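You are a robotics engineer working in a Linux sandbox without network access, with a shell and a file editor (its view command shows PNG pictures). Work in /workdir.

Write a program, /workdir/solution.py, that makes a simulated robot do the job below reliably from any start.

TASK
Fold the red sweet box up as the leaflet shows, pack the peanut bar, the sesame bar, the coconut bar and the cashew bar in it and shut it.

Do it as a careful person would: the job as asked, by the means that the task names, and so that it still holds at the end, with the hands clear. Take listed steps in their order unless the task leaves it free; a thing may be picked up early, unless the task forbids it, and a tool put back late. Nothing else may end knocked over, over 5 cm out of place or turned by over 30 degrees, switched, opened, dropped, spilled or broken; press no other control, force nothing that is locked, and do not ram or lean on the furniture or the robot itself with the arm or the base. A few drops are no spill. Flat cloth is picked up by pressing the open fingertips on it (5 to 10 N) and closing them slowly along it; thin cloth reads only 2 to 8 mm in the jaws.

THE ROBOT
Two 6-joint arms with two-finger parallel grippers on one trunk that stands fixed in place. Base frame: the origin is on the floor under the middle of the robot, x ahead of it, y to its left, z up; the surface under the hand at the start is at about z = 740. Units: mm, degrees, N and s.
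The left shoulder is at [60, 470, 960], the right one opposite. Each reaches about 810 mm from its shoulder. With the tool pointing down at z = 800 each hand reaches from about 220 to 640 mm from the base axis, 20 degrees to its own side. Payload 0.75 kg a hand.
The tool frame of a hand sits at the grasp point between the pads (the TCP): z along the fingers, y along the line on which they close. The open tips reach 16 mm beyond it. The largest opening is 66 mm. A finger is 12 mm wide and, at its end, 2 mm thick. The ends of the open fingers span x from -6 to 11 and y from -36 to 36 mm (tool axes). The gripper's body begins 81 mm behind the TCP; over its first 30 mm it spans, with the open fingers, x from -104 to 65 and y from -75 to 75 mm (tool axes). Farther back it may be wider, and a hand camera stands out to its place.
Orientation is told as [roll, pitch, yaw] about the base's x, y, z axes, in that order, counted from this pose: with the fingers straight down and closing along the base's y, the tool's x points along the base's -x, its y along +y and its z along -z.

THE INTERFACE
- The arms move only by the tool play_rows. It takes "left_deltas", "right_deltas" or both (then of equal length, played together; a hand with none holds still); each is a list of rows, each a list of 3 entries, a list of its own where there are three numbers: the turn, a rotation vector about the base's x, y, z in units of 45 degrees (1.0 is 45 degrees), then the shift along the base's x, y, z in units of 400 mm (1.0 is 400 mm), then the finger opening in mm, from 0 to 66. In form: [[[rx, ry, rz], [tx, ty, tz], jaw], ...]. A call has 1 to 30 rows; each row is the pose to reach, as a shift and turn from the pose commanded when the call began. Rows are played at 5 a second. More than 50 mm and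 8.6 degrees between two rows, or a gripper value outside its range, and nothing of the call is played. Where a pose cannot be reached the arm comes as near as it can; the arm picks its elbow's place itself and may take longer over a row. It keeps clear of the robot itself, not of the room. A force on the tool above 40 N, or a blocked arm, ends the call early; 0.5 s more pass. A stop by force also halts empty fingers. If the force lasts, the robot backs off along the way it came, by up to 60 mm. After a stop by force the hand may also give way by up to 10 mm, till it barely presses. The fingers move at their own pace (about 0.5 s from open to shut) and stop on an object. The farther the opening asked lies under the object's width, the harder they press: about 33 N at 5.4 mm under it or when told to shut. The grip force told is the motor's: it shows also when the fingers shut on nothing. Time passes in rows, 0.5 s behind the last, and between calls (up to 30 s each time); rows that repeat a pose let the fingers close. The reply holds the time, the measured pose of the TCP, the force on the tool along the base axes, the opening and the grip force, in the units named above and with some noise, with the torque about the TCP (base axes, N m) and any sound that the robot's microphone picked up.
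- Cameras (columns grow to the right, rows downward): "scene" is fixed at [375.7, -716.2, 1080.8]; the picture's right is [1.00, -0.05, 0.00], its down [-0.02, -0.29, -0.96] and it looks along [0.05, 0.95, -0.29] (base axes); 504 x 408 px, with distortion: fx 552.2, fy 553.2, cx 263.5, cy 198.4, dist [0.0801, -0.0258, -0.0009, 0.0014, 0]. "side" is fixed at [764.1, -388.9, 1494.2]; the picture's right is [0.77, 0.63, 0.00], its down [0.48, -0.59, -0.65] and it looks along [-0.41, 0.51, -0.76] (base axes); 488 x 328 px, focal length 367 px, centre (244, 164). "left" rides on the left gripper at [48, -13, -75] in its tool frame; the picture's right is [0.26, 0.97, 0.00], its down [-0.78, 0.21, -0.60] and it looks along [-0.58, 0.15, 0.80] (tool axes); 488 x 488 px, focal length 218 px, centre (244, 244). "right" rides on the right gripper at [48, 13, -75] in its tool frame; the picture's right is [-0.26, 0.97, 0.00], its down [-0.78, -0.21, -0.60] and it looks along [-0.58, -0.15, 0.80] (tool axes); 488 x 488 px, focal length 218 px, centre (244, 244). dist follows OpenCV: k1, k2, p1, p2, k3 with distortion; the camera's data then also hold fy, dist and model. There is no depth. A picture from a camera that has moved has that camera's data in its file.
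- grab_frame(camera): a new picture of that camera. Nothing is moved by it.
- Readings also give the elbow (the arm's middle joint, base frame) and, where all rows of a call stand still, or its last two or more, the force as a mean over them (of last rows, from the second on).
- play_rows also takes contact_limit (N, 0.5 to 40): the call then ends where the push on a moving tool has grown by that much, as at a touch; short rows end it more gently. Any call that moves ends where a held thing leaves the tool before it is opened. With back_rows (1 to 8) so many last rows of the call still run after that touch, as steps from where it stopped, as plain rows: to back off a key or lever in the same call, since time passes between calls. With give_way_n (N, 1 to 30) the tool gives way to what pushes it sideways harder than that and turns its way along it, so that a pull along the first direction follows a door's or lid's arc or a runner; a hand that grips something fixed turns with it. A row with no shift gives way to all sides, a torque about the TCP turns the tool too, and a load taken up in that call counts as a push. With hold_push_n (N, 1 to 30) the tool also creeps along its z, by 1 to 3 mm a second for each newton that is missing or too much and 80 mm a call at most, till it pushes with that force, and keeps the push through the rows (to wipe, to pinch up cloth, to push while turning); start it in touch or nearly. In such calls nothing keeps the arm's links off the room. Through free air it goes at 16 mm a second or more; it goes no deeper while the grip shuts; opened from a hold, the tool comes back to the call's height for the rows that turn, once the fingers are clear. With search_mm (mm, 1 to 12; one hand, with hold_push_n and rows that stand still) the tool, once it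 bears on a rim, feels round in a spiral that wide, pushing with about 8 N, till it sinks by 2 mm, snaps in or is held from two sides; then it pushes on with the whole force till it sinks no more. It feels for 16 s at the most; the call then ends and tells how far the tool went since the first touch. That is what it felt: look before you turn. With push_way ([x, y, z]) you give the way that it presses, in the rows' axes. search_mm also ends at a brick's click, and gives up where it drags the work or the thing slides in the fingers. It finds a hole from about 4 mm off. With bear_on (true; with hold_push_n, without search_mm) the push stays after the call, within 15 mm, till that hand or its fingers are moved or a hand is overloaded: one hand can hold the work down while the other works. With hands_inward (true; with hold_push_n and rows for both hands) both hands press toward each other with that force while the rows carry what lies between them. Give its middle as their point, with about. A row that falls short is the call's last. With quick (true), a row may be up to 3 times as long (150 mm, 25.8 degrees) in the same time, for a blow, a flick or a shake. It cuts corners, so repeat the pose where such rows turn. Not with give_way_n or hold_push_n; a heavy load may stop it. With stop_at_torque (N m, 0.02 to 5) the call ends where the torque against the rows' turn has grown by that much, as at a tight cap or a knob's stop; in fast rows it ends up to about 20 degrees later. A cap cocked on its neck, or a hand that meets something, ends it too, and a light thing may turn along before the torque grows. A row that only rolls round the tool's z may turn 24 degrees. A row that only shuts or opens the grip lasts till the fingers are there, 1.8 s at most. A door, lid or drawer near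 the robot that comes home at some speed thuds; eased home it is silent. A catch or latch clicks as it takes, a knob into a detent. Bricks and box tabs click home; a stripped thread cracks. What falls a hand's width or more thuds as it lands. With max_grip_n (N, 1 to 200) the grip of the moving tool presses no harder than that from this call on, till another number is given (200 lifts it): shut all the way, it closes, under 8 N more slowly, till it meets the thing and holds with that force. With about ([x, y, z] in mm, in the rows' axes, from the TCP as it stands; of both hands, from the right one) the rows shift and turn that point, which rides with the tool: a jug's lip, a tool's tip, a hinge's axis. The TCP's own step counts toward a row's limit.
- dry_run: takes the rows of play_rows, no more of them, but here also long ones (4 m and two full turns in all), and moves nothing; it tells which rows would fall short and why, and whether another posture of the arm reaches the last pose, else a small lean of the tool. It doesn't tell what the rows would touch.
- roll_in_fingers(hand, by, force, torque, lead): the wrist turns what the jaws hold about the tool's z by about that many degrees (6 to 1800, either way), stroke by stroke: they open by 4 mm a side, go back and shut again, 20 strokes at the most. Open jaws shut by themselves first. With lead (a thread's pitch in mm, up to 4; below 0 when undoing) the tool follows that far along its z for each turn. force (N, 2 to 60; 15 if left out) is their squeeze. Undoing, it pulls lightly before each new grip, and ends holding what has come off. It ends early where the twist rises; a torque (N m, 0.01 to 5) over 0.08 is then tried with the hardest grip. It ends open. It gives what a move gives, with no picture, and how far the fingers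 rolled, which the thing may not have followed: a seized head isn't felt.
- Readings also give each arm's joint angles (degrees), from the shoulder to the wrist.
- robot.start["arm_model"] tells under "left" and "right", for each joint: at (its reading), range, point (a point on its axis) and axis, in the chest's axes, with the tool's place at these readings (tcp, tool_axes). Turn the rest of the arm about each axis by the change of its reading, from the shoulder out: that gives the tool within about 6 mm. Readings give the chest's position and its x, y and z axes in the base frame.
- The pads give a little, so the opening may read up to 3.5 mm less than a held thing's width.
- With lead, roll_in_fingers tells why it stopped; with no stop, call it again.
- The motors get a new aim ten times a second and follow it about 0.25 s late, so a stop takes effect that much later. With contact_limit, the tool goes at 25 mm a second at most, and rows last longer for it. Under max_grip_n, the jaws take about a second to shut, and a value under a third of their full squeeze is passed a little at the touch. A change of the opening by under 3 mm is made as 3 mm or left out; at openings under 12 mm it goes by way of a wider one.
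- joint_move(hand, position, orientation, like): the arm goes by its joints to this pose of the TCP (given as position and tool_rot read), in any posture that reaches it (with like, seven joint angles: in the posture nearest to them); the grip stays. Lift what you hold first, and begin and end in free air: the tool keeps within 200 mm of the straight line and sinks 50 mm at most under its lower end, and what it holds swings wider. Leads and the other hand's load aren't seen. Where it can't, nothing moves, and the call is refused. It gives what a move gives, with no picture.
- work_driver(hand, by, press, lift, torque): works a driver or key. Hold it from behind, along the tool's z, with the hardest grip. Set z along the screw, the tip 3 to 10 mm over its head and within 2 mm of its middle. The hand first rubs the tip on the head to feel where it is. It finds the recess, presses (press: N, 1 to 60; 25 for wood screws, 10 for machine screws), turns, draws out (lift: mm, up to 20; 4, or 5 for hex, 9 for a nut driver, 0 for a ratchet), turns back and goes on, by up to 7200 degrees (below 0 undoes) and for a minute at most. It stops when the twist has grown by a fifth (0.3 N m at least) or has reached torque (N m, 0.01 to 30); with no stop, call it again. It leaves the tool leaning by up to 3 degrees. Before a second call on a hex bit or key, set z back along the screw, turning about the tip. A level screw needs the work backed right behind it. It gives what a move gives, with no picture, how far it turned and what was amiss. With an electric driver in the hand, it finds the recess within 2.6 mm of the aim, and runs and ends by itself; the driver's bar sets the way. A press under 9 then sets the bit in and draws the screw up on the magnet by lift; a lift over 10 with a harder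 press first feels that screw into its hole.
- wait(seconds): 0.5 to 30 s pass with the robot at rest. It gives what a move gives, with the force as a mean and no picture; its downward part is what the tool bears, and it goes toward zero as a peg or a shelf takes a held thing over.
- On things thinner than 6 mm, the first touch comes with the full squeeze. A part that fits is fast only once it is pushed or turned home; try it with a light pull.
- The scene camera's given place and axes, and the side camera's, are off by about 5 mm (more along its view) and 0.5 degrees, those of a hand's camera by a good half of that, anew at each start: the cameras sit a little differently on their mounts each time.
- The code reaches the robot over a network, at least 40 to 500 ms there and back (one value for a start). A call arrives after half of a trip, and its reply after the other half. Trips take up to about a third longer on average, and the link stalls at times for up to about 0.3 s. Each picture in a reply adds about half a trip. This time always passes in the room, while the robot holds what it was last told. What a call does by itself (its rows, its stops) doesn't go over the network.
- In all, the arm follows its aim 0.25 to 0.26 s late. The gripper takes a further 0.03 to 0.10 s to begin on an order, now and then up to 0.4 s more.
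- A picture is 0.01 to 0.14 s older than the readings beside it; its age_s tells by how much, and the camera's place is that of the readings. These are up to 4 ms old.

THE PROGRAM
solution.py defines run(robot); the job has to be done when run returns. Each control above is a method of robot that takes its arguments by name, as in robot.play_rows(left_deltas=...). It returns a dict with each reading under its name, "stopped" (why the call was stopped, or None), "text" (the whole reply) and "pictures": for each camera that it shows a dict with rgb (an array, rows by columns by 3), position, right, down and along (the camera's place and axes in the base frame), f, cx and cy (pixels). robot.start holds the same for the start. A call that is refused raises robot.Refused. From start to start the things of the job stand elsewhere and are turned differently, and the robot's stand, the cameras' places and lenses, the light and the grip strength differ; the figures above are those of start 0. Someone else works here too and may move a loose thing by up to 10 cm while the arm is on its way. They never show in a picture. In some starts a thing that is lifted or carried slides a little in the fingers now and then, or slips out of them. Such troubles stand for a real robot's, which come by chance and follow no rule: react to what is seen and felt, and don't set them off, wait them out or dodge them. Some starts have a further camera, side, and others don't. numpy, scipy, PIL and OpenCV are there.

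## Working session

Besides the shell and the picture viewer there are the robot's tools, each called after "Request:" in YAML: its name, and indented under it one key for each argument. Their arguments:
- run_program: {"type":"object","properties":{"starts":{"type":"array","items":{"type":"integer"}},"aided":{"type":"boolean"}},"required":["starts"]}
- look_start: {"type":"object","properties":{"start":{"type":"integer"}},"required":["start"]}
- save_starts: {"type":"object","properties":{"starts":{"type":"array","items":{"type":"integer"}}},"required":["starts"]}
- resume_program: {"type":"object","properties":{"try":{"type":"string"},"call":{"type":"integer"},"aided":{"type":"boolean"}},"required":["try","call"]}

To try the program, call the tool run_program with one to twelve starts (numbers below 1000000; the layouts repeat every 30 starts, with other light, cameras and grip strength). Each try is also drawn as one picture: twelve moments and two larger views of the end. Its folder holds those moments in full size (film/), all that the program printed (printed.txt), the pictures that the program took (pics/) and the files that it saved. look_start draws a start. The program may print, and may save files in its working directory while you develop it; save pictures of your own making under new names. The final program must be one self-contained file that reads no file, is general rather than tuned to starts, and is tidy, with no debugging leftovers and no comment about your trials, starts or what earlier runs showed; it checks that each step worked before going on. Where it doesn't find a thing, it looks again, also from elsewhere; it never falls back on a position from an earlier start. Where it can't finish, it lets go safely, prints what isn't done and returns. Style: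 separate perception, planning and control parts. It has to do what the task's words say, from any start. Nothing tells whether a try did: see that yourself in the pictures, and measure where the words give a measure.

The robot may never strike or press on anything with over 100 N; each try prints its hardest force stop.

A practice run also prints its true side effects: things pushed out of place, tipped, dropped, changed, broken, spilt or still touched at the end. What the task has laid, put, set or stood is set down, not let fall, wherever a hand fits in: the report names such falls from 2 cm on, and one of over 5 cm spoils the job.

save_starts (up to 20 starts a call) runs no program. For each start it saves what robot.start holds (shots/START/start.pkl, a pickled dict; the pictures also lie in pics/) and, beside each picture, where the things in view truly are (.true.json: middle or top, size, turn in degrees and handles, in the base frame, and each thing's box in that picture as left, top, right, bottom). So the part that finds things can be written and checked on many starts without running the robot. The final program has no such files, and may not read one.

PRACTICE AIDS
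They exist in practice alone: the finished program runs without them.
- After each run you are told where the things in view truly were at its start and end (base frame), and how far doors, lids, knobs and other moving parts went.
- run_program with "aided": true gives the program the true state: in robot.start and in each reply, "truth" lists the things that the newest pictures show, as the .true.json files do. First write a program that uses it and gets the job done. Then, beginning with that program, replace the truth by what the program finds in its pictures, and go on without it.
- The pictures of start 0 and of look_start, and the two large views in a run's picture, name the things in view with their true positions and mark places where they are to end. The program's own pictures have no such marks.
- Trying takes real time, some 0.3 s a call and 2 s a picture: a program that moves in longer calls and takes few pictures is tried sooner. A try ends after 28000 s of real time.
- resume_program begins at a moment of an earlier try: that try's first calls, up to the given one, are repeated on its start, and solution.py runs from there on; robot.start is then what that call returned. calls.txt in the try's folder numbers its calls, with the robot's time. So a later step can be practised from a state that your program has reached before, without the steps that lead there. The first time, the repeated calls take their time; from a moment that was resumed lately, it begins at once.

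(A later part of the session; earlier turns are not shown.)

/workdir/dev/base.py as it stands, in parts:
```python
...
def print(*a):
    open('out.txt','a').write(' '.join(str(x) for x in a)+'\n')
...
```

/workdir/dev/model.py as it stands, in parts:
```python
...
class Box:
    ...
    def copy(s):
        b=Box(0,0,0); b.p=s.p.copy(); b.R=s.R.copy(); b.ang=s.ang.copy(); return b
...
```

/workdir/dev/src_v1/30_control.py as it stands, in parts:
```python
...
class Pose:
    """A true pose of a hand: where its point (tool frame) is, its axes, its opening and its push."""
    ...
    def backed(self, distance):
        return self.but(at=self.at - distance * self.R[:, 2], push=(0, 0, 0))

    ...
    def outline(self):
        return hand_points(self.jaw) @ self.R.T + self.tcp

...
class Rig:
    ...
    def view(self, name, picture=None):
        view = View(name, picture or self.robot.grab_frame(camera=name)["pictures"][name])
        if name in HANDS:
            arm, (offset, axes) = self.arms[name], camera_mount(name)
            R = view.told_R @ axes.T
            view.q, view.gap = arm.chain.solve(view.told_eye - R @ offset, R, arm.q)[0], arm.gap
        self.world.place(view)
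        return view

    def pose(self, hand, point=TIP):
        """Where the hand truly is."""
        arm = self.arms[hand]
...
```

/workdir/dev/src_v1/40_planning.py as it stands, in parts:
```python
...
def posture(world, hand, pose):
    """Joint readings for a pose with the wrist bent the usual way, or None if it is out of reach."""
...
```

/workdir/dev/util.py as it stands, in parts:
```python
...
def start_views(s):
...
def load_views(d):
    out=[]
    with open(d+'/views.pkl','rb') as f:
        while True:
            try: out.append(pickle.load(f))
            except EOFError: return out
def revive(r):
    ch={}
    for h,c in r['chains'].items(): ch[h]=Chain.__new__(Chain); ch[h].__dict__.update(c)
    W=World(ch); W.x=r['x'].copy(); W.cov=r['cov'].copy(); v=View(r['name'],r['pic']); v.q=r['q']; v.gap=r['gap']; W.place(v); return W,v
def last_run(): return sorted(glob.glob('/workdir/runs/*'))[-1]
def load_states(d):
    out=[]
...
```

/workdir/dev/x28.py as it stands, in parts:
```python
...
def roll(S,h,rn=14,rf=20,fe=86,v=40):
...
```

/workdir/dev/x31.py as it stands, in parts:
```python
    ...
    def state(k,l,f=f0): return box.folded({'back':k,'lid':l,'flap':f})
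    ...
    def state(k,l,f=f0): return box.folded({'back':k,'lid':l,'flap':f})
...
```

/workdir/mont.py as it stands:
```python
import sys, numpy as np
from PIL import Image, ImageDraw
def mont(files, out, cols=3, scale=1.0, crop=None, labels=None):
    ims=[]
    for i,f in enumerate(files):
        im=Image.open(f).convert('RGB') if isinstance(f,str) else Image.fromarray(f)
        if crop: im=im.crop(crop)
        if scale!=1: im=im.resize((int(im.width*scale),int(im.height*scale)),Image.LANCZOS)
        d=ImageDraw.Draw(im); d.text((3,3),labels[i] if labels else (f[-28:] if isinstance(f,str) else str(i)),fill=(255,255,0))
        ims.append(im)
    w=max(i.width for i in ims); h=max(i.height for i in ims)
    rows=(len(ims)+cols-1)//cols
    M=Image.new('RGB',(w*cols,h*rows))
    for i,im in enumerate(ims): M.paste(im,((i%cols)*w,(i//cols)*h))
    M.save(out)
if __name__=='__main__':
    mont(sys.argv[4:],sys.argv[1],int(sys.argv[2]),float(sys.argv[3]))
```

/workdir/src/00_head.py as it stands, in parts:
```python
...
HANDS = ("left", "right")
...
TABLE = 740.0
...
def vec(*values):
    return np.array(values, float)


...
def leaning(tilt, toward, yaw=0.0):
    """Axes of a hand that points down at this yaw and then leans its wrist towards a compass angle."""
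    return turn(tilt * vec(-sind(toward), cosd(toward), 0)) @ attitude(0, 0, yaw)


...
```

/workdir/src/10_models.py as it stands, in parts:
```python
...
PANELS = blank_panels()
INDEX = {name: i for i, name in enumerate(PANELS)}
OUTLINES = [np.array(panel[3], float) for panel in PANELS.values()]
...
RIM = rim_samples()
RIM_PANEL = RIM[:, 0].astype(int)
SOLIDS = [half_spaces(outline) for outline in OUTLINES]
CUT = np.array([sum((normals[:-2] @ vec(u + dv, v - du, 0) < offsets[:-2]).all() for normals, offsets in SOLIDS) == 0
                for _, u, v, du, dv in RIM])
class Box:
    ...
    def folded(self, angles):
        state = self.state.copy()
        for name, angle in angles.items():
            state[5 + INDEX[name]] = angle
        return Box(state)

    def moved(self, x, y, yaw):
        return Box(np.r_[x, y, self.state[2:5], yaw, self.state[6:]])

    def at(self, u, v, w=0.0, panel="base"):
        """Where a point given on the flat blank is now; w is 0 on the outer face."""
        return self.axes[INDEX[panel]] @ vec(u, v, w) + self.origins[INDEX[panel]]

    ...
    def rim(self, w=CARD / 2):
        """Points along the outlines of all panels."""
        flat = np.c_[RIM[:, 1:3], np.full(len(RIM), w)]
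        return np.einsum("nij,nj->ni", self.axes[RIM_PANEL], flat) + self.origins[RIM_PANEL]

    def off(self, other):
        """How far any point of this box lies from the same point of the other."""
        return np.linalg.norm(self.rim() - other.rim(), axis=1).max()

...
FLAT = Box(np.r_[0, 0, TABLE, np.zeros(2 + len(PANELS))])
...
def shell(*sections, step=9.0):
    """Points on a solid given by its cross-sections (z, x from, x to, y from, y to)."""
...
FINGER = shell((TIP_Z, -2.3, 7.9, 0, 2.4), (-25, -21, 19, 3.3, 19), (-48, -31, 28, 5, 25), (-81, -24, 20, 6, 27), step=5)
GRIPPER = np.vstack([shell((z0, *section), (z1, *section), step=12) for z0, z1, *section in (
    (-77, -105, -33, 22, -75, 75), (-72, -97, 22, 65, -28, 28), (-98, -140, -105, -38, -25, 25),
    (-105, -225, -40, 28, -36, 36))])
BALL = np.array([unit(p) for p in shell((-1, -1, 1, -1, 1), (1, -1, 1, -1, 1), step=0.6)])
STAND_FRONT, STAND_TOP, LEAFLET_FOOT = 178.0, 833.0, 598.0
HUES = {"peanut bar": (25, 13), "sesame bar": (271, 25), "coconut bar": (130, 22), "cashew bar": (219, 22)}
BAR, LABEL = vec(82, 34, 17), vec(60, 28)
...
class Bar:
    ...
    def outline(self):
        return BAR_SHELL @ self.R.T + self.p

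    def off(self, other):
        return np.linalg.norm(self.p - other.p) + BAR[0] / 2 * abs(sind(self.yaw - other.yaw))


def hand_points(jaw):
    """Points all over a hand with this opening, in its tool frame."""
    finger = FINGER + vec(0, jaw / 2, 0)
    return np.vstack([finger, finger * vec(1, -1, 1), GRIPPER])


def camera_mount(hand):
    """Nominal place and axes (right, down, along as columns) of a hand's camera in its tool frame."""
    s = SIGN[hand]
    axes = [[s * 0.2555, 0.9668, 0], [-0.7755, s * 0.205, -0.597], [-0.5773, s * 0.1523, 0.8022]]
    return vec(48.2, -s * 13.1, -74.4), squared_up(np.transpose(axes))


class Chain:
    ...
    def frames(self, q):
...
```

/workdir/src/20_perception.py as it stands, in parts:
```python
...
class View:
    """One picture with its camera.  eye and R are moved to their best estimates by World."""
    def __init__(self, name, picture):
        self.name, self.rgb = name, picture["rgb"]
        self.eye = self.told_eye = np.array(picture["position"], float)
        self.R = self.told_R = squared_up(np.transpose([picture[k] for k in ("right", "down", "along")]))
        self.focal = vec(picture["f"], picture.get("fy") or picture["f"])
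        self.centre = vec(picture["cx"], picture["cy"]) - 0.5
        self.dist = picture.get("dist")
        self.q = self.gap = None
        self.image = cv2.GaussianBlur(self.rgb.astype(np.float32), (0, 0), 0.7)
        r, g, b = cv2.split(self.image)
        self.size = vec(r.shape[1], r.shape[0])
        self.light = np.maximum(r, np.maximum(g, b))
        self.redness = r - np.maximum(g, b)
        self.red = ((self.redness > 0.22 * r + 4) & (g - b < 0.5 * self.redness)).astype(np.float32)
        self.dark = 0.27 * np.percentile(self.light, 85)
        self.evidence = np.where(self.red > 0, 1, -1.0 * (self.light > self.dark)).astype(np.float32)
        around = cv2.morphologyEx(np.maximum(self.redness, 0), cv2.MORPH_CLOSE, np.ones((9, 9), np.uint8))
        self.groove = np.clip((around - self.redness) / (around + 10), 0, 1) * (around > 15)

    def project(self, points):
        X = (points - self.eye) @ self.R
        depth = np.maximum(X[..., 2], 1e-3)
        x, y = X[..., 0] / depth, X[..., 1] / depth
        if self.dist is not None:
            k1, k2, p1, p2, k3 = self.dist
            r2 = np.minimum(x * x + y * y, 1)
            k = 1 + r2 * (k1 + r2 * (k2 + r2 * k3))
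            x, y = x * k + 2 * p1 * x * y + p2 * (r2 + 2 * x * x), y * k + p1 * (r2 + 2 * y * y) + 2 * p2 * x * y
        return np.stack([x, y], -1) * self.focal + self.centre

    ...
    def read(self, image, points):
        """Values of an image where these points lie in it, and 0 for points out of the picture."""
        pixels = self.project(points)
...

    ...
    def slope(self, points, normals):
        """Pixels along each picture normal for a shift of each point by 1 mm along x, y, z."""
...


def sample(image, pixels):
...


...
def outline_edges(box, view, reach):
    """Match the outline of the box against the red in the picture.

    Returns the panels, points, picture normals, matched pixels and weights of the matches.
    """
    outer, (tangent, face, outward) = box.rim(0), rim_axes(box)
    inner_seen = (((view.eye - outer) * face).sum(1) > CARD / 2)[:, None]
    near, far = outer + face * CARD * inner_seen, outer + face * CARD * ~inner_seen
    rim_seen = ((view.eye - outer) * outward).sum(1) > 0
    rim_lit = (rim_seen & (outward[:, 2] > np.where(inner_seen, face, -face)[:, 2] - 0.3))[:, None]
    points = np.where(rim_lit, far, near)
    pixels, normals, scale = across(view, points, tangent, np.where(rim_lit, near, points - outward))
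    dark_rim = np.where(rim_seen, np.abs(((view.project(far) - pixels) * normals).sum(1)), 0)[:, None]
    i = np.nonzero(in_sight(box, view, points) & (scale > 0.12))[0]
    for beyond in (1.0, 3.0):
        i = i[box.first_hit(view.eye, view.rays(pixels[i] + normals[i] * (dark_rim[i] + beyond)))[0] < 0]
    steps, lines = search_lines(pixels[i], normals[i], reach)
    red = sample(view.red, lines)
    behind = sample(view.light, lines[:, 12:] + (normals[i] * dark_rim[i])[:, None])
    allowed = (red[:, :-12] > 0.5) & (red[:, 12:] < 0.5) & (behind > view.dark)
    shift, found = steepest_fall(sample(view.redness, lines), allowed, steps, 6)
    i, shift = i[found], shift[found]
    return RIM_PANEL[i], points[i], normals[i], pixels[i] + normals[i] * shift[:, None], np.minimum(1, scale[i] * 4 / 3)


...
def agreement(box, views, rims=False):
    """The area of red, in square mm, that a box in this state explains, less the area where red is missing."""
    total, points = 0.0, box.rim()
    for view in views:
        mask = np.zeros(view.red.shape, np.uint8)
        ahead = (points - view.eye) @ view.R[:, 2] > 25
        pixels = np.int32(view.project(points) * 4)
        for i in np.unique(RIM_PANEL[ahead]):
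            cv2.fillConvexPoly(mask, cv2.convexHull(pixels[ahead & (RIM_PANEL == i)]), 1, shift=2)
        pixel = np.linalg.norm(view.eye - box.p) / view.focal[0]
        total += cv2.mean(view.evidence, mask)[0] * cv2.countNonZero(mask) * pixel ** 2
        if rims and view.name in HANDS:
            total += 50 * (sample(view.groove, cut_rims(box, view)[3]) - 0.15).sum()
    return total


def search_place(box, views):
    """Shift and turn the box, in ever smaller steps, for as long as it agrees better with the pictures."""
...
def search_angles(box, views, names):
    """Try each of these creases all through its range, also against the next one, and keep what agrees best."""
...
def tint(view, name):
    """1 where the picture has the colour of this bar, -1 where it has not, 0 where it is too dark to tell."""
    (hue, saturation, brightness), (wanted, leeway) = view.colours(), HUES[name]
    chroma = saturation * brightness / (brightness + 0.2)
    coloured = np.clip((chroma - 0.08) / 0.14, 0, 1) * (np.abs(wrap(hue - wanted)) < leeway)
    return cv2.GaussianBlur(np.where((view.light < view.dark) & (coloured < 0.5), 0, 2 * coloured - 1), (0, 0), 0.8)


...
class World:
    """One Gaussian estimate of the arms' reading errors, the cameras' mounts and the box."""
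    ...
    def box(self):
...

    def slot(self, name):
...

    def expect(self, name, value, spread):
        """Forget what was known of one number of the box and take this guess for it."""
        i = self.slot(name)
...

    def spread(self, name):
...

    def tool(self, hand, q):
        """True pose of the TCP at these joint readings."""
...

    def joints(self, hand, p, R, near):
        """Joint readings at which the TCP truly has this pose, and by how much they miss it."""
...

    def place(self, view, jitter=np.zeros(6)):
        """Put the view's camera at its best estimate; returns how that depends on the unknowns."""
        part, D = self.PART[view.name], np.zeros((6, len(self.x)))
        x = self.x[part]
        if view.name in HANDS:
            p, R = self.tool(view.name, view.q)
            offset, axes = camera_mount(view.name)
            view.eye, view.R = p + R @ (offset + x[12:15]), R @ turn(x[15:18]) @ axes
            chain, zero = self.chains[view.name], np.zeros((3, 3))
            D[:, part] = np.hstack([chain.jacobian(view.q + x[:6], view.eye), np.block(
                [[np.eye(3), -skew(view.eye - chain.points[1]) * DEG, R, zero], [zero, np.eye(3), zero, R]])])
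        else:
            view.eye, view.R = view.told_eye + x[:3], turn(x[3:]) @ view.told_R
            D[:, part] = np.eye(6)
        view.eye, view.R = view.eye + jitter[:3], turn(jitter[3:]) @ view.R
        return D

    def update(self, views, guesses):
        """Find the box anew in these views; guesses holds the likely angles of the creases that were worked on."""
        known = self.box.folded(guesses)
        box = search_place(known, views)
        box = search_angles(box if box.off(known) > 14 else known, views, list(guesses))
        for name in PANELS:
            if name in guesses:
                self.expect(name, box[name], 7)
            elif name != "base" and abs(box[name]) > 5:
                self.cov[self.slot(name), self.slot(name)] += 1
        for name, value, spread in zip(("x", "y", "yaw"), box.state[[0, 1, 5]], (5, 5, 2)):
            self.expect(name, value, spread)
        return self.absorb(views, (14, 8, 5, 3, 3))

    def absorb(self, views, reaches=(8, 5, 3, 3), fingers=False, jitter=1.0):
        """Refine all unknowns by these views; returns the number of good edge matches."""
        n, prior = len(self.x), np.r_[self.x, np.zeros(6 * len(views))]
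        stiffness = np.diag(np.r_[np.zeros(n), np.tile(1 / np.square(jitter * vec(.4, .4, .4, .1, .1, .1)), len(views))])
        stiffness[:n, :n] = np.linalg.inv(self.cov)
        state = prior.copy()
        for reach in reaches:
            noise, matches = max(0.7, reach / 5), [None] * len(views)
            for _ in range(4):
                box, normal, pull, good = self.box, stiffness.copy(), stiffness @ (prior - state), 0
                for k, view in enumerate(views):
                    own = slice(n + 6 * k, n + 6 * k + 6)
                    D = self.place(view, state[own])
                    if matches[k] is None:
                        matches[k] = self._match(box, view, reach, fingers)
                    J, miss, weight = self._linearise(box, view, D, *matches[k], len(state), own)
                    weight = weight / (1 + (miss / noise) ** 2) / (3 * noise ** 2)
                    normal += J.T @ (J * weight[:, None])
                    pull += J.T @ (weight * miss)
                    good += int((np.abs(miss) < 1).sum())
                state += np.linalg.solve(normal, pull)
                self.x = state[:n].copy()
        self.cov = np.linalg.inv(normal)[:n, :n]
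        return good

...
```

```bash
cd /workdir; cat > dev/t3.py <<'E'
exec(open('/workdir/dev/util.py').read())
LOOKS=[('032',[36,37],{'left side':14,'right side':14}),('032',[51],{'left side':82}),('032',[65],{'right side':82}),('032',[82],{'left front ear':80}),('032',[91],{'left back ear':80}),('032',[109],{'right front ear':80}),('032',[120],{'right back ear':80}),
('034',[148,149],{'front':16}),('034',[176],{'front':22,'top':3,'inner':70}),('034',[198],{'front':53,'top':20,'inner':47}),('034',[244,246],{'front':90,'top':85,'inner':95}),
('042',[269,270],{'front':90,'top':85,'inner':95}),('044',[333,335],{'back':49,'lid':9}),('044',[347,349],{'left wing':69}),('044',[360,362],{'left wing':90}),('044',[374,376],{'right wing':69}),('046',[466,468],{'right wing':90}),('046',[486,488],{'flap':56,'back':43}),('046',[552,554],{'back':43}),('046',[570,572],{'back':88,'lid':56}),('046',[613,615],{'back':90,'lid':90,'flap':88})]
C={}
for k,ns,g in LOOKS:
    if k not in C: C[k]=load_views(glob.glob(f'/workdir/runs/{k}_*')[0])
    V=C[k]; rs=[r for r in V if r['n'] in ns]; T={}
    for r in V:
        if r['n']<=ns[-1]+1: T.update(r['T'])
    out=''
    for bias in (0,-15,15):
        W,_=revive(rs[0]); vs=[revive(r)[1] for r in rs]
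        for n in PANELS:
            if n in T and n!='base' and n not in g: W.expect(n,T[n]['now'],1 if abs(T[n]['now'])>3 else .3)
        t=time.time(); good=W.update(vs,{n:max(0,a+bias) for n,a in g.items()}); B=W.box
        out+=f" | {good} "+' '.join(f"{B[n]-T[n]['now']:+.0f}({W.spread(n):.0f})" for n in g)
    print(k,ns,{n:round(T[n]['now']) for n in g},out,B.state[[0,1,5]].round(0),T['box']['centre'][:2],f'{time.time()-t:.1f}s')
E
python3 dev/t3.py
```

```text
032 [36, 37] {'left side': 8, 'right side': 9}  | 39 +3(6) +1(5) | 32 +10(3) -1(6) | 33 +3(6) +6(5) [420. -27.  -1.] [378.0, -25.0] 0.5s
032 [51] {'left side': 88}  | 223 -2(0) | 223 -2(0) | 223 -2(0) [376. -26.  -1.] [379.0, -25.0] 0.2s
032 [65] {'right side': 86}  | 204 -1(0) | 157 -12(5) | 204 -1(0) [376. -27.  -1.] [378.0, -27.0] 0.2s
032 [82] {'left front ear': 80}  | 124 +1(1) | 124 +1(1) | 124 +1(1) [374. -28.  -1.] [378.0, -26.0] 0.2s
032 [91] {'left back ear': 79}  | 173 -1(1) | 174 -1(1) | 167 +20(1) [377. -28.  -1.] [380.0, -26.0] 0.3s
032 [109] {'right front ear': 80}  | 130 +0(1) | 130 +0(1) | 125 +11(1) [375. -28.  -1.] [379.0, -29.0] 0.2s
032 [120] {'right back ear': 80}  | 158 -0(1) | 158 -0(1) | 158 -0(1) [376. -28.  -2.] [379.0, -30.0] 0.2s
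034 [148, 149] {'front': 17}  | 184 -10(6) | 188 -13(7) | 184 -9(5) [392.  46. -80.] [395.0, 48.0] 0.4s
034 [176] {'front': 24, 'top': 20, 'inner': 47}  | 41 +2(3) -16(5) +20(5) | 4 -23(7) -23(7) +5(6) | 3 +13(5) -5(6) +5(6) [409.  48. -93.] [397.0, 50.0] 0.6s
034 [198] {'front': 53, 'top': 20, 'inner': 47}  | 91 +1(1) +3(4) -5(4) | 46 -15(2) +42(5) -22(5) | 53 -2(2) +14(5) +12(5) [401.  50. -84.] [395.0, 48.0] 0.6s
034 [244, 246] {'front': 53, 'top': 32, 'inner': 73}  | 212 +23(3) +52(6) +22(7) | 177 +15(4) +37(7) +7(7) | 172 +42(2) +71(5) +40(5) [384.  72. -81.] [391.0, 48.0] 0.5s
042 [269, 270] {'front': 89, 'top': 86, 'inner': 93}  | 295 -1(1) +2(7) +5(7) | 303 -0(1) -18(6) -13(7) | 329 -1(1) +10(5) +13(5) [388.  45. -81.] [391.0, 46.0] 0.9s
044 [333, 335] {'back': 47, 'lid': 6}  | 365 -1(1) +2(1) | 91 -15(3) +3(4) | 53 -9(2) +58(2) [411. -24. -71.] [406.0, 1.0] 0.6s
044 [347, 349] {'left wing': 67}  | 283 +3(1) | 283 +3(1) | 283 +3(1) [402.   2. -82.] [406.0, 0.0] 0.3s
044 [360, 362] {'left wing': 70}  | 276 -2(1) | 276 -2(1) | 276 -2(1) [403.   1. -82.] [406.0, 0.0] 0.3s
044 [374, 376] {'right wing': 69}  | 119 +7(1) | 127 +3(1) | 93 +25(7) [412.  17. -92.] [407.0, -1.0] 0.4s
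046 [466, 468] {'right wing': 95}  | 280 -0(2) | 280 -0(2) | 280 -0(2) [402.   1. -82.] [404.0, 1.0] 0.4s
046 [486, 488] {'flap': 63, 'back': 37}  | 239 +5(2) +4(1) | 204 -4(2) -0(1) | 192 +18(2) +14(2) [403.  -8. -83.] [401.0, 3.0] 0.6s
046 [552, 554] {'back': 24}  | 425 -0(1) | 426 -1(1) | 426 -0(1) [392.  23. -86.] [395.0, 23.0] 0.3s
046 [570, 572] {'back': 91, 'lid': 53}  | 274 -4(2) +4(2) | 251 +13(4) -16(4) | 266 -11(2) +12(2) [392.  22. -85.] [394.0, 25.0] 0.5s
046 [613, 615] {'back': 89, 'lid': 94, 'flap': 86}  | 221 +0(1) +2(7) +2(7) | 88 -12(1) +13(6) -13(7) | 224 +0(1) +8(7) +17(7) [383.  33. -86.] [387.0, 34.0] 0.6s
```

```bash
cd /workdir; rm -f tmp/*.png; cat > dev/t4.py <<'E'
exec(open('/workdir/dev/util.py').read())
ims=[];labs=[]
for k,ns in (('032',[36,37]),('034',[148,149,176,198,246]),('042',[269,270]),('044',[333,335]),('046',[486])):
    V=load_views(glob.glob(f'/workdir/runs/{k}_*')[0])
    for r in V:
        if r['n'] in ns: ims.append((255*(r['pic']['rgb']/255.)**.75).astype(np.uint8)); labs.append(f"{k} {r['n']} {r['name']}")
mont(ims,'tmp/a.png',4,0.75,labels=labs)
E
python3 dev/t4.py
```

```text
(no output)
```

View /workdir/tmp/a.png

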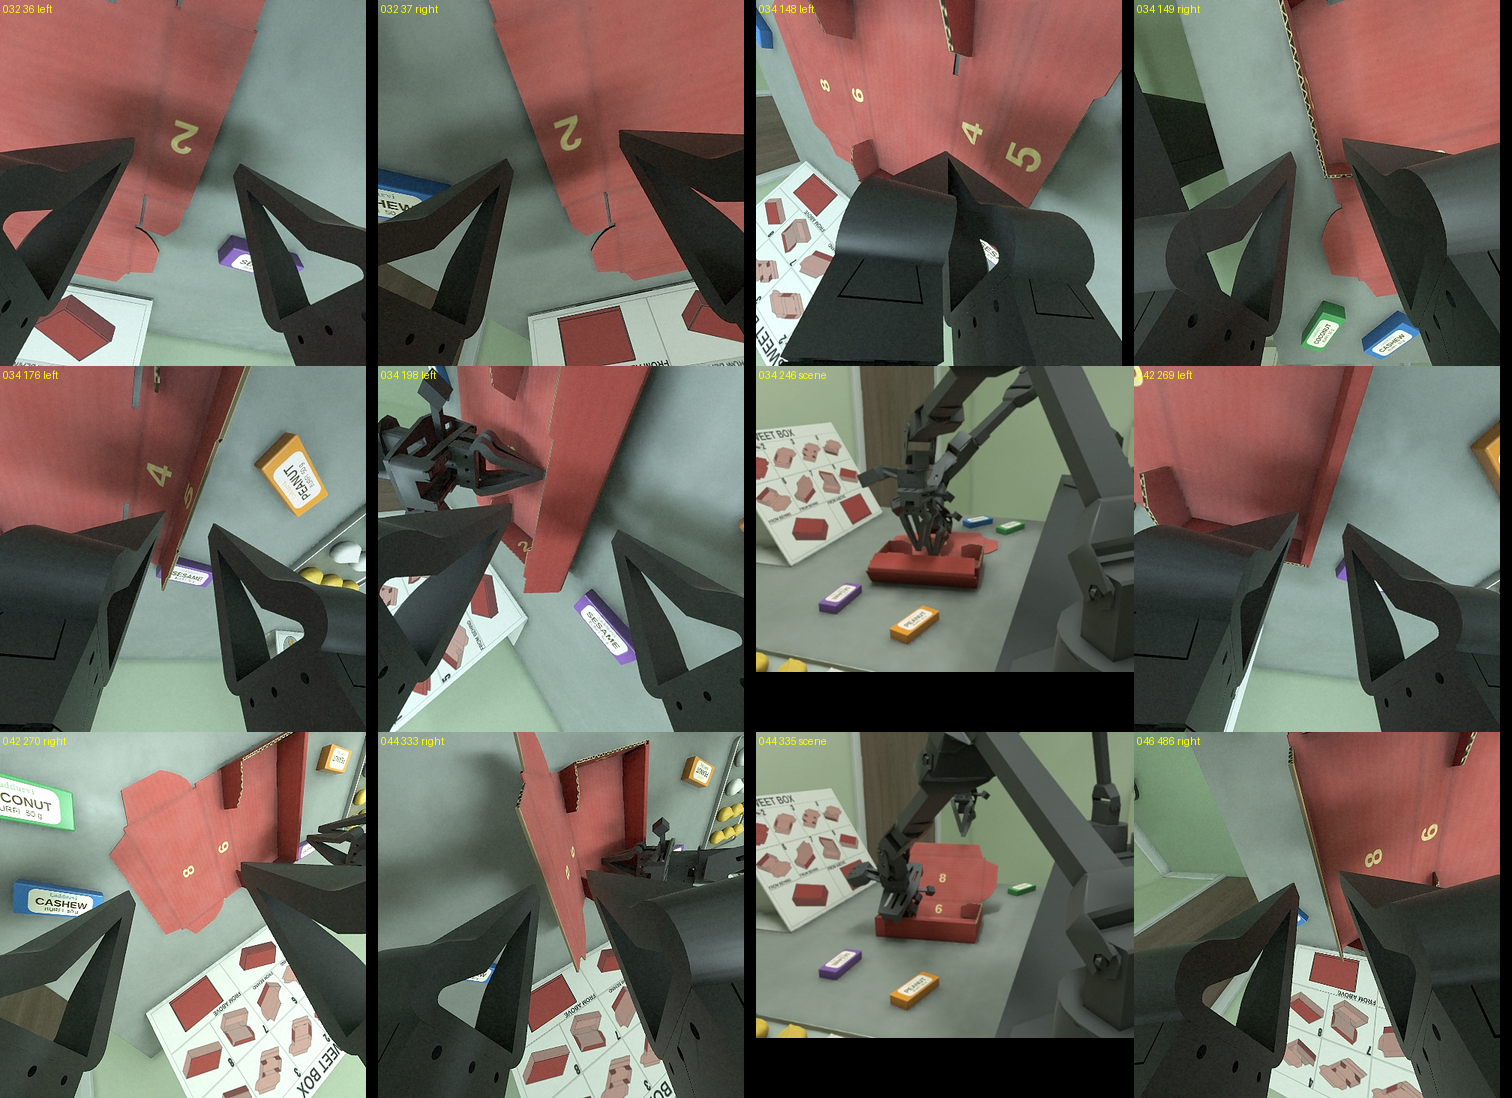

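```bash
cd /workdir; grep -n "carry(" dev/x2*.py dev/x1*.py | head; python3 - <<'E'
import re
p='src/10_models.py'; s=open(p).read()
s=s.replace('''GRIPPER = np.vstack([shell((z0, *section), (z1, *section), step=12) for z0, z1, *section in (
    (-77, -105, -33, 22, -75, 75), (-72, -97, 22, 65, -28, 28), (-98, -140, -105, -38, -25, 25),
    (-105, -225, -40, 28, -36, 36))])
''','''BLOCKS = [shell((z0, *section), (z1, *section), step=12) for z0, z1, *section in (
    (-77, -105, -33, 22, -75, 75), (-72, -97, 22, 65, -28, 28), (-98, -140, -105, -38, -25, 25),
    (-105, -225, -40, 28, -36, 36))]
GRIPPER = np.vstack(BLOCKS)
''')
s=s.replace('''def hand_points(jaw):
    """Points all over a hand with this opening, in its tool frame."""
    finger = FINGER + vec(0, jaw / 2, 0)
    return np.vstack([finger, finger * vec(1, -1, 1), GRIPPER])
''','''def hand_parts(jaw):
    """Points over the two fingers and the blocks of a hand with this opening, in its tool frame."""
    finger = FINGER + vec(0, jaw / 2, 0)
    return [finger, finger * vec(1, -1, 1), *BLOCKS]
''')
open(p,'w').write(s)
p='src/30_control.py'; s=open(p).read()
s=s.replace("hand_points(self.jaw) @","np.vstack(hand_parts(self.jaw)) @")
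s=s.replace('''        self.world.place(view)
        return view
''','''        self.world.place(view)
        for hand, arm in self.arms.items():
            view.cover(self.world.parts(hand, arm.q, arm.gap)[:2 if hand == name else None])
        return view
''')
open(p,'w').write(s)
p='src/20_perception.py'; s=open(p).read()
s=s.replace('''        self.evidence = np.where(self.red > 0, 1, -1.0 * (self.light > self.dark)).astype(np.float32)
''','''        self.clear = np.float32(self.light > self.dark)
        self.evidence = np.where(self.red > 0, 1, -self.clear)
''')
s=s.replace('''    def project(self, points):
        X = (points''','''    def silhouette(self, parts):
        """A mask of the convex solids that these clouds of points span."""
        mask = np.zeros(self.red.shape, np.uint8)
        for points in parts:
            pixels = self.project(points[(points - self.eye) @ self.R[:, 2] > 15])
            if len(pixels):
                cv2.fillConvexPoly(mask, cv2.convexHull(np.int32(pixels * 4)), 1, shift=2)
        return mask

    def cover(self, parts):
        """Take no evidence against anything from where these parts of the robot lie in the picture."""
        self.clear[cv2.dilate(self.silhouette(parts), np.ones((5, 5), np.uint8)) > 0] = 0
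        self.evidence = np.where(self.red > 0, 1, -self.clear)

    def project(self, points):
        X = (points''')
s=s.replace('''    behind = sample(view.light, lines[:, 12:] + (normals[i] * dark_rim[i])[:, None])
    allowed = (red[:, :-12] > 0.5) & (red[:, 12:] < 0.5) & (behind > view.dark)''','''    behind = sample(view.clear, lines[:, 12:] + (normals[i] * dark_rim[i])[:, None])
    allowed = (red[:, :-12] > 0.5) & (red[:, 12:] < 0.5) & (behind > 0.5)''')
s=s.replace('''    total, points = 0.0, box.rim()
    for view in views:
        mask = np.zeros(view.red.shape, np.uint8)
        ahead = (points - view.eye) @ view.R[:, 2] > 25
        pixels = np.int32(view.project(points) * 4)
        for i in np.unique(RIM_PANEL[ahead]):
            cv2.fillConvexPoly(mask, cv2.convexHull(pixels[ahead & (RIM_PANEL == i)]), 1, shift=2)
''','''    total, panels = 0.0, np.split(box.rim(), np.flatnonzero(np.diff(RIM_PANEL)) + 1)
    for view in views:
        mask = view.silhouette(panels)
''')
s=s.replace("np.where((view.light < view.dark) & (coloured < 0.5), 0,","np.where((view.clear == 0) & (coloured < 0.5), 0,")
s=s.replace('''    def place(self, view, jitter''','''    def parts(self, hand, q, gap):
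        """Clouds of points that span the fingers, the blocks of the hand, the forearm and the upper arm."""
        (p, R), joints = self.tool(hand, q), self.chains[hand].frames(q + self.x[self.PART[hand]][:6])[2]
        return [part @ R.T + p for part in hand_parts(gap)] + [
            np.vstack([joints[a] + 45 * BALL, joints[b] + 45 * BALL]) for a, b in ((4, 3), (3, 2), (2, 1))]

    def place(self, view, jitter''')
open(p,'w').write(s)
p='dev/util.py'; s=open(p).read()
s=s.replace("W.place(v); return W,v","W.place(v)\n    for h,(q,g) in r['qs'].items(): v.cover(W.parts(h,q,g)[:2 if h==v.name else None])\n    return W,v")
open(p,'w').write(s)
E
rm -f tmp/*.png; cat > dev/t4.py <<'E'
exec(open('/workdir/dev/util.py').read())
ims=[];labs=[]
for k,ns in (('032',[36]),('034',[148,198,246]),('042',[270]),('044',[333,335,334])):
    V=load_views(glob.glob(f'/workdir/runs/{k}_*')[0])
    for r in V:
        if r['n'] in ns:
            W,v=revive(r); im=(255*(r['pic']['rgb']/255.)**.75).astype(np.uint8); m=np.zeros(im.shape[:2],np.uint8)
            for h,(q,g) in r['qs'].items(): m|=v.silhouette(W.parts(h,q,g)[:2 if h==v.name else None])
            cv2.drawContours(im,cv2.findContours(m,cv2.RETR_LIST,cv2.CHAIN_APPROX_NONE)[0],-1,(0,255,255),1)
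            ims.append(im); labs.append(f"{k} {r['n']} {r['name']}")
mont(ims,'tmp/a.png',4,0.75,labels=labs)
print(W.chains['left'].frames(r['qs']['left'][0])[2])
E
python3 dev/t4.py
```

```text
dev/x20.py:64:    S.rest('left'); S.carry('right','right',391,45,-80); S.rest('right'); S.look(HANDS+('side',)); checkpoint(rig,'turned')
dev/x15.py:23:    S.rest('left'); S.carry('right','right',391,40,-80); S.rest('right'); S.look(HANDS+('side',)); checkpoint(rig,'turned')
dev/x19.py:71:    S.rest('left'); S.carry('right','right',391,45,-80); S.rest('right'); S.look(HANDS+('side',)); checkpoint(rig,'turned')
[[  59.9   469.9   911.9 ]
 [  59.9   469.9   959.9 ]
 [ 219.93  314.87 1169.43]
 [ 326.06  212.04 1034.58]
 [ 379.07  160.67  967.16]
 [ 389.76  108.7   876.88]]
```

View /workdir/tmp/a.png

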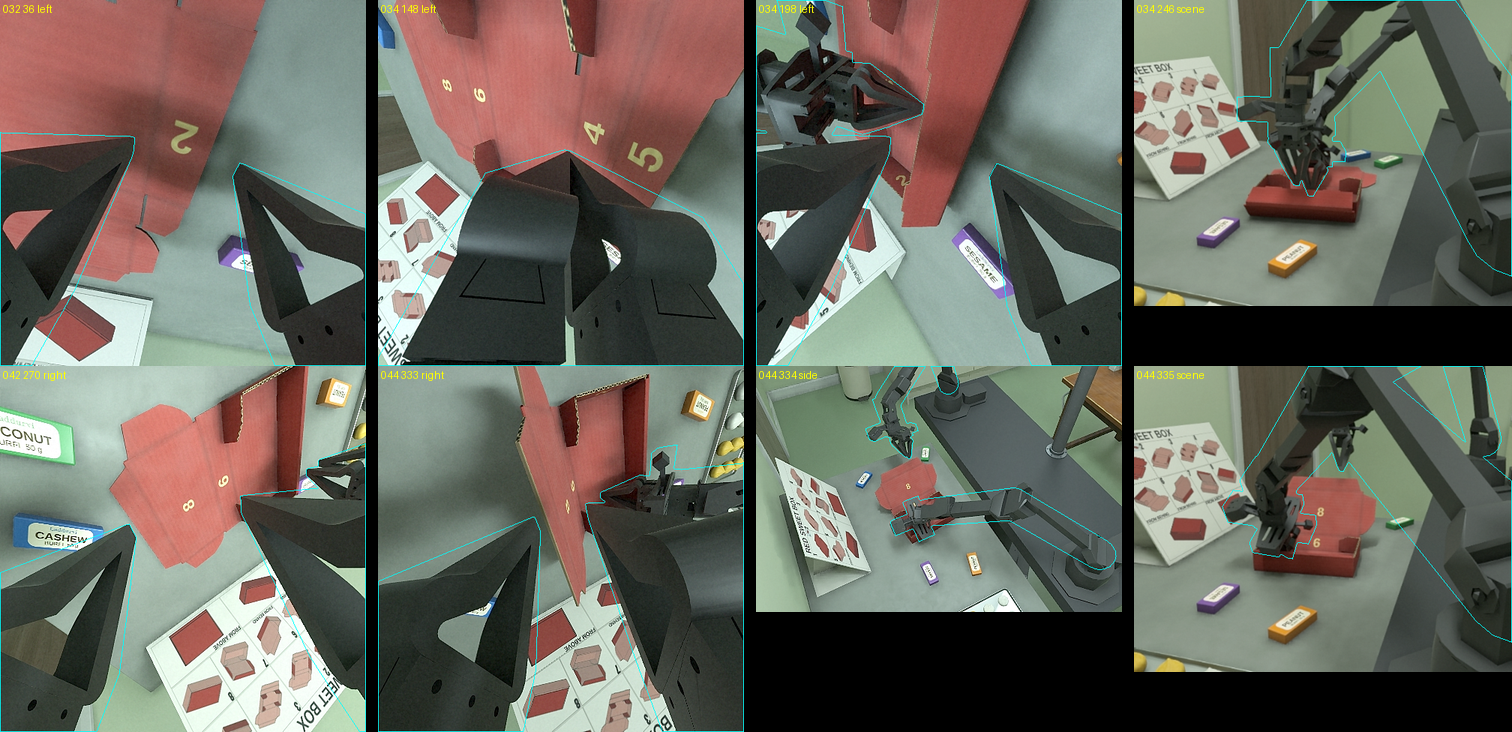

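```bash
cd /workdir; python3 - <<'E'
p='src/20_perception.py'; s=open(p).read()
a=s.index("    def update(self, views, guesses):"); b=s.index("    def absorb(")
s=s[:a]+'''    def assume(self, box, names=(), shift=5.0):
        """Take the place of this box, and its angles at these creases, as rough guesses."""
        for name in names:
            self.expect(name, box[name], 7)
        for name, value, spread in zip(("x", "y", "yaw"), box.state[[0, 1, 5]], (shift, shift, 0.4 * shift)):
            self.expect(name, value, spread)

    def update(self, views, guesses):
        """Find the box anew in these views; guesses holds the likely angles of the creases that were worked on.

        Several first guesses are refined, and the one that explains the pictures best is kept.
        """
        for name in list(PANELS)[1:]:
            self.cov[self.slot(name), self.slot(name)] += float(abs(self.box[name]) > 5)
        boxes = [self.box.folded(guesses)]
        boxes.append(search_angles(boxes[0], views, list(guesses)))
        shifted = search_place(boxes[1], views)
        if shifted.off(boxes[1]) > 12:
            boxes += [search_angles(search_place(boxes[0], views), views, list(guesses)), shifted]
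        before, results = (self.x, self.cov), []
        for k, box in enumerate(boxes):
            if all(box.off(other) > 3 for other in boxes[:k]):
                self.x, self.cov = map(np.copy, before)
                self.assume(box, guesses)
                matches = self.absorb(views, (14, 8, 5, 3, 3))
                results.append((matches + agreement(self.box, views) / 100 - 6 * k, matches, self.x, self.cov))
        _, matches, self.x, self.cov = max(results, key=lambda result: result[0])
        for view in views:
            self.place(view)
        return matches

'''+s[b:]
open(p,'w').write(s)
E
python3 dev/t3.py
```

```text
032 [36, 37] {'left side': 8, 'right side': 9}  | 190 +1(2) +1(2) | 191 -1(2) -0(2) | 193 -1(2) +0(2) [376. -25.  -1.] [378.0, -25.0] 1.3s
032 [51] {'left side': 88}  | 198 -2(0) | 198 -2(0) | 198 -2(0) [376. -26.  -1.] [379.0, -25.0] 0.3s
032 [65] {'right side': 86}  | 190 -1(0) | 166 -2(1) | 190 -1(0) [376. -27.  -1.] [378.0, -27.0] 0.3s
032 [82] {'left front ear': 80}  | 101 +2(1) | 101 +2(1) | 101 +11(1) [374. -28.  -1.] [378.0, -26.0] 0.3s
032 [91] {'left back ear': 79}  | 158 -0(1) | 159 -1(1) | 146 +20(1) [377. -28.  -1.] [380.0, -26.0] 0.5s
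032 [109] {'right front ear': 80}  | 119 +0(1) | 118 +0(1) | 113 +11(1) [375. -28.  -1.] [379.0, -29.0] 0.3s
032 [120] {'right back ear': 80}  | 139 -0(1) | 139 -0(1) | 139 -0(1) [375. -28.  -2.] [379.0, -30.0] 0.4s
034 [148, 149] {'front': 17}  | 177 -6(4) | 185 -16(5) | 177 -8(5) [392.  46. -80.] [395.0, 48.0] 1.2s
034 [176] {'front': 24, 'top': 20, 'inner': 47}  | 32 +5(6) -19(6) +18(6) | 4 +16(6) -23(7) -34(7) | 46 +3(4) -16(5) +30(5) [423.  63. -81.] [397.0, 50.0] 1.5s
034 [198] {'front': 53, 'top': 20, 'inner': 47}  | 65 +3(1) -4(4) +1(4) | 60 +1(1) +12(4) -17(5) | 65 +2(1) -4(4) +1(4) [392.  48. -81.] [395.0, 48.0] 1.2s
034 [244, 246] {'front': 53, 'top': 32, 'inner': 73}  | 233 -22(4) +38(6) -1(6) | 240 -13(3) +31(6) -8(5) | 259 -2(2) +12(5) -5(5) [389.  48. -81.] [391.0, 48.0] 1.0s
042 [269, 270] {'front': 89, 'top': 86, 'inner': 93}  | 290 -0(1) -1(7) +2(7) | 298 -1(1) -18(6) -13(7) | 325 -0(1) +10(5) +13(5) [388.  45. -81.] [391.0, 46.0] 1.1s
044 [333, 335] {'back': 47, 'lid': 6}  | 343 -1(1) +2(1) | 344 -1(1) +2(1) | 342 -2(1) +3(1) [403.   2. -82.] [406.0, 1.0] 0.6s
044 [347, 349] {'left wing': 67}  | 256 +3(1) | 262 -0(1) | 251 +5(1) [402.   2. -82.] [406.0, 0.0] 0.5s
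044 [360, 362] {'left wing': 70}  | 254 -2(1) | 251 -2(1) | 253 -2(1) [403.   1. -82.] [406.0, 0.0] 0.4s
044 [374, 376] {'right wing': 69}  | 258 +4(1) | 253 +4(1) | 261 +5(1) [403.  -1. -82.] [407.0, -1.0] 0.5s
046 [466, 468] {'right wing': 95}  | 249 -1(2) | 250 -0(2) | 253 +0(2) [402.   1. -82.] [404.0, 1.0] 0.5s
046 [486, 488] {'flap': 63, 'back': 37}  | 222 +4(1) +4(1) | 216 +8(2) +5(1) | 137 -48(4) +19(1) [399.   3. -82.] [401.0, 3.0] 0.7s
046 [552, 554] {'back': 24}  | 406 -0(1) | 405 -0(1) | 406 -0(1) [392.  23. -85.] [395.0, 23.0] 1.0s
046 [570, 572] {'back': 91, 'lid': 53}  | 220 -2(2) +2(3) | 191 +19(4) -23(5) | 220 -4(3) +5(3) [393.  23. -85.] [394.0, 25.0] 0.6s
046 [613, 615] {'back': 89, 'lid': 94, 'flap': 86}  | 241 +1(1) -5(1) -54(3) | 220 +3(1) -10(1) -40(7) | 216 +1(1) +11(7) +17(7) [383.  33. -86.] [387.0, 34.0] 0.8s
```

```bash
cd /workdir; cat > dev/render.py <<'E'
def render(pic,box,bars,parts):
    """synthetic picture for camera dict pic (rgb gives the size)"""
    v=View('x',pic); H,Wd=pic['rgb'].shape[:2]; im=np.zeros((H,Wd,3),np.float32); im[:]=(120,128,124); depth=np.full((H,Wd),np.inf)
    def cast(P,R,t,normals,offsets,colour):
        m=cv2.dilate(v.silhouette([P]),np.ones((5,5),np.uint8)); r,c=np.nonzero(m)
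        if not len(r): return
        rays=v.rays(np.c_[c,r]); slope=rays@R@normals.T; slope[np.abs(slope)<1e-9]=1e-9
        T=(offsets-normals@((v.eye-t)@R))/slope; E=np.where(slope<0,T,-np.inf); enter=E.max(1); face=E.argmax(1); leave=np.where(slope>0,T,np.inf).min(1)
        h=(enter<leave)&(enter>0)&(enter<depth[r,c]); depth[r[h],c[h]]=enter[h]
        X=(v.eye+rays[h]*enter[h,None]-t)@R; im[r[h],c[h]]=colour(X,face[h])*(0.78+0.22*(normals@R.T)[face[h],2:])
    rim=box.rim()
    for i,(normals,offsets) in enumerate(SOLIDS):
        cut=np.array([CUT[RIM_PANEL==i][np.argmin(np.linalg.norm(RIM[RIM_PANEL==i][:,1:3]-(a+b)/2,axis=1))] for a,b in zip(OUTLINES[i],np.roll(OUTLINES[i],-1,0))]+[False]*2)
        cast(rim[RIM_PANEL==i],box.axes[i],box.origins[i],normals,offsets,lambda X,f:np.where(cut[f,None],vec(95,80,55),vec(175,70,68)))
    for n,b in bars.items():
        col=cv2.cvtColor(np.float32([[[HUES[n][0],.75,170]]]),cv2.COLOR_HSV2RGB)[0,0]
        cast(b.outline(),b.R,b.p,np.vstack([np.eye(3),-np.eye(3)]),vec(41,17,17,41,17,0),lambda X,f:np.where(((f==2)&(np.abs(X[:,:2])<LABEL/2).all(1))[:,None],vec(225,225,225),col))
    im[v.silhouette(parts)>0]=28
    im=cv2.GaussianBlur(im,(0,0),.7)+np.random.normal(0,2,im.shape)
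    return dict(pic,rgb=np.uint8(np.clip(im,0,255)))
def hand_pic(hand,p,R):
    o,a=camera_mount(hand); A=R@a
    return dict(rgb=np.zeros((488,488,3),np.uint8),position=p+R@o,right=A[:,0],down=A[:,1],along=A[:,2],f=218,cx=244,cy=244)
E
cat > dev/t5.py <<'E'
exec(open('/workdir/dev/util.py').read()); exec(open('/workdir/dev/render.py').read())
d,ch,vs,T=start_views(2); SC=[d['pictures']['scene'],start_views(0)[0]['pictures']['scene']]
print([p['position'] for p in SC])
print('cut',[(n,round(CUT[RIM_PANEL==i].mean(),1)) for n,i in INDEX.items()])
def watching(target,tilt,toward,yaw,dist): return Pose(target,leaning(tilt,toward,yaw),66).backed(dist)
def trial(true,poses,cases,sc=0,ims=None):
    W=World(ch); W.cov[:48,:48]*=0.02; views=[]; qs={h:posture(W,h,p) for h,p in poses.items()}
    if any(q is None for q in qs.values()): return 'unreachable'
    for name in [*poses,'scene']:
        parts=[P for h,q in qs.items() for P in W.parts(h,q,poses[h].jaw)[:2 if h==name else None]]
        v=View(name,render(hand_pic(name,*W.tool(name,qs[name])) if name in HANDS else SC[sc],true,{},parts)); v.q=qs.get(name); v.gap=66; v.cover(parts); views.append(v)
        if ims is not None: ims.append(v.rgb)
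    out=' '.join(f'q4={q[4]:.0f}' for q in qs.values()); c=W.cov.copy()
    for g in cases:
        W.cov=c.copy(); W.x[:48]=0; W.x[48:]=true.state+np.r_[2,-2,0,0,0,1,np.zeros(14)]; W.update(views,g)
        out+=' | '+' '.join(f'{W.box[n]-true[n]:+.0f}({W.spread(n):.0f})' for n in g)
    return out
B0=FLAT.moved(398,-20,-83).folded({'left side':88,'right side':88,**{a+b:82 for a in HANDS for b in (' front ear',' back ear')}})
F=lambda f,t,i:{'front':f,'top':t,'inner':i}
S=[(F(17,0,0),[{'front':16},{'front':5},{'front':30}]),(F(24,20,47),[F(22,15,52),F(10,5,40),F(35,25,65),F(53,20,47)]),(F(53,20,47),[F(53,20,47),F(40,10,40),F(65,30,55),F(90,85,95)]),(F(55,35,80),[F(90,85,95),F(53,20,47)]),(F(89,86,93),[F(90,85,95),F(55,35,80)])]
if __name__=='__main__':
  ims=[]
  for args in ((30,180,0,130),(45,170,0,130),(35,130,0,130),(50,140,-30,130),(25,60,0,130)):
    print(args)
    for k,(a,cases) in enumerate(S):
        t=B0.folded(a); poses={'left':watching(t.at(-95,0,20),*args),'right':Pose((350,-200,TABLE+150),leaning(30,-90),66)}
        print('  ',list(a.values()),trial(t,poses,cases,1,ims if k==2 else None))
  mont(ims[::3]+ims[1:3],'tmp/a.png',4,.7)
E
rm -f tmp/*.png; time python3 dev/t5.py
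```

```text
[array([ 112.9,  774. , 1091.3]), array([ 375.7, -716.2, 1080.8])]
cut [('base', np.float64(0.0)), ('front', np.float64(0.2)), ('top', np.float64(0.0)), ('inner', np.float64(0.6)), ('back', np.float64(0.2)), ('lid', np.float64(0.1)), ('flap', np.float64(0.5)), ('left side', np.float64(0.4)), ('left front ear', np.float64(0.8)), ('left back ear', np.float64(0.8)), ('left wing', np.float64(0.6)), ('right side', np.float64(0.4)), ('right front ear', np.float64(0.8)), ('right back ear', np.float64(0.8)), ('right wing', np.float64(0.6))]
(30, 180, 0, 130)
   [17, 0, 0] q4=53 q4=45 | +0(0) | +0(0) | +0(0)
   [24, 20, 47] q4=53 q4=45 | +5(1) +1(5) +4(5) | +7(1) -9(5) +13(5) | +6(1) -5(5) +9(5) | +4(1) +7(5) -3(4)
   [53, 20, 47] q4=53 q4=45 | -1(1) +5(5) -3(4) | -1(1) +4(5) -2(4) | -1(1) +6(5) -3(4) | -4(1) +40(4) -39(5)
   [55, 35, 80] q4=53 q4=45 | +0(1) -6(4) +6(4) | +0(1) -3(4) +3(4)
   [89, 86, 93] q4=53 q4=45 | -0(1) -2(7) +2(7) | +1(1) -41(4) -20(6)
(45, 170, 0, 130)
   [17, 0, 0] q4=45 q4=45 | +0(0) | +0(0) | +0(0)
   [24, 20, 47] q4=45 q4=45 | +0(1) -3(4) +3(4) | -0(1) -2(4) +3(4) | +1(1) -12(4) +11(4) | -0(1) -1(4) +1(4)
   [53, 20, 47] q4=45 q4=45 | +0(1) -3(3) +6(3) | +0(1) -2(3) +5(3) | +0(1) -7(2) +9(2) | +3(1) -25(5) +26(4)
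   [55, 35, 80] q4=45 q4=45 | +1(1) -12(4) +12(4) | +2(1) -29(4) +28(3)
   [89, 86, 93] q4=45 q4=45 | -1(1) -1(6) +2(7) | +0(1) -36(4) -18(6)
(35, 130, 0, 130)
   [17, 0, 0] q4=12 q4=45 | +0(0) | +0(0) | +0(0)
   [24, 20, 47] q4=12 q4=45 | -0(1) -3(5) +3(4) | -0(1) -1(5) +2(4) | +0(1) -5(5) +5(4) | +1(1) -10(5) +10(4)
   [53, 20, 47] q4=12 q4=45 | +0(1) -1(4) +4(4) | -0(1) -2(4) +5(4) | +0(1) -0(4) +3(4) | +0(1) -5(4) +8(4)
   [55, 35, 80] q4=12 q4=45 | +1(1) -13(5) +13(4) | +1(1) -21(5) +21(5)
   [89, 86, 93] q4=12 q4=45 | -1(1) +11(4) +3(5) | +0(1) -29(4) -14(7)
(50, 140, -30, 130)
   [17, 0, 0] q4=24 q4=45 | +0(0) | +0(0) | +0(0)
   [24, 20, 47] q4=24 q4=45 | +0(1) -4(3) +5(3) | +0(1) -3(3) +4(3) | +0(1) -6(3) +6(3) | +0(1) -5(3) +6(3)
   [53, 20, 47] q4=24 q4=45 | +0(1) +1(4) +2(4) | +0(1) -0(4) +3(4) | +0(1) +1(4) +2(4) | +3(1) -21(5) +22(4)
   [55, 35, 80] q4=24 q4=45 | +1(1) -17(5) +17(5) | +1(1) -17(5) +17(5)
   [89, 86, 93] q4=24 q4=45 | -1(1) -2(7) +2(7) | +1(1) -39(4) -19(6)
(25, 60, 0, 130)
   [17, 0, 0] q4=68 q4=45 | +0(0) | +0(0) | +0(0)
   [24, 20, 47] q4=68 q4=45 | -0(1) -2(5) +3(4) | -0(1) -1(5) +1(4) | +1(1) -8(5) +7(4) | -0(1) +1(5) -0(4)
   [53, 20, 47] q4=68 q4=45 | -1(1) +4(5) -0(4) | -1(1) +3(5) +1(4) | -0(1) -6(3) +9(3) | +1(1) -13(5) +15(5)
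   [55, 35, 80] q4=68 q4=45 | +0(1) -12(5) +13(5) | +0(1) -18(5) +18(5)
   [89, 86, 93] q4=68 q4=45 | -1(1) -1(7) +2(7) | +1(1) -40(5) -19(6)
real	1m58.821s
user	2m36.695s
sys	0m0.386s
```

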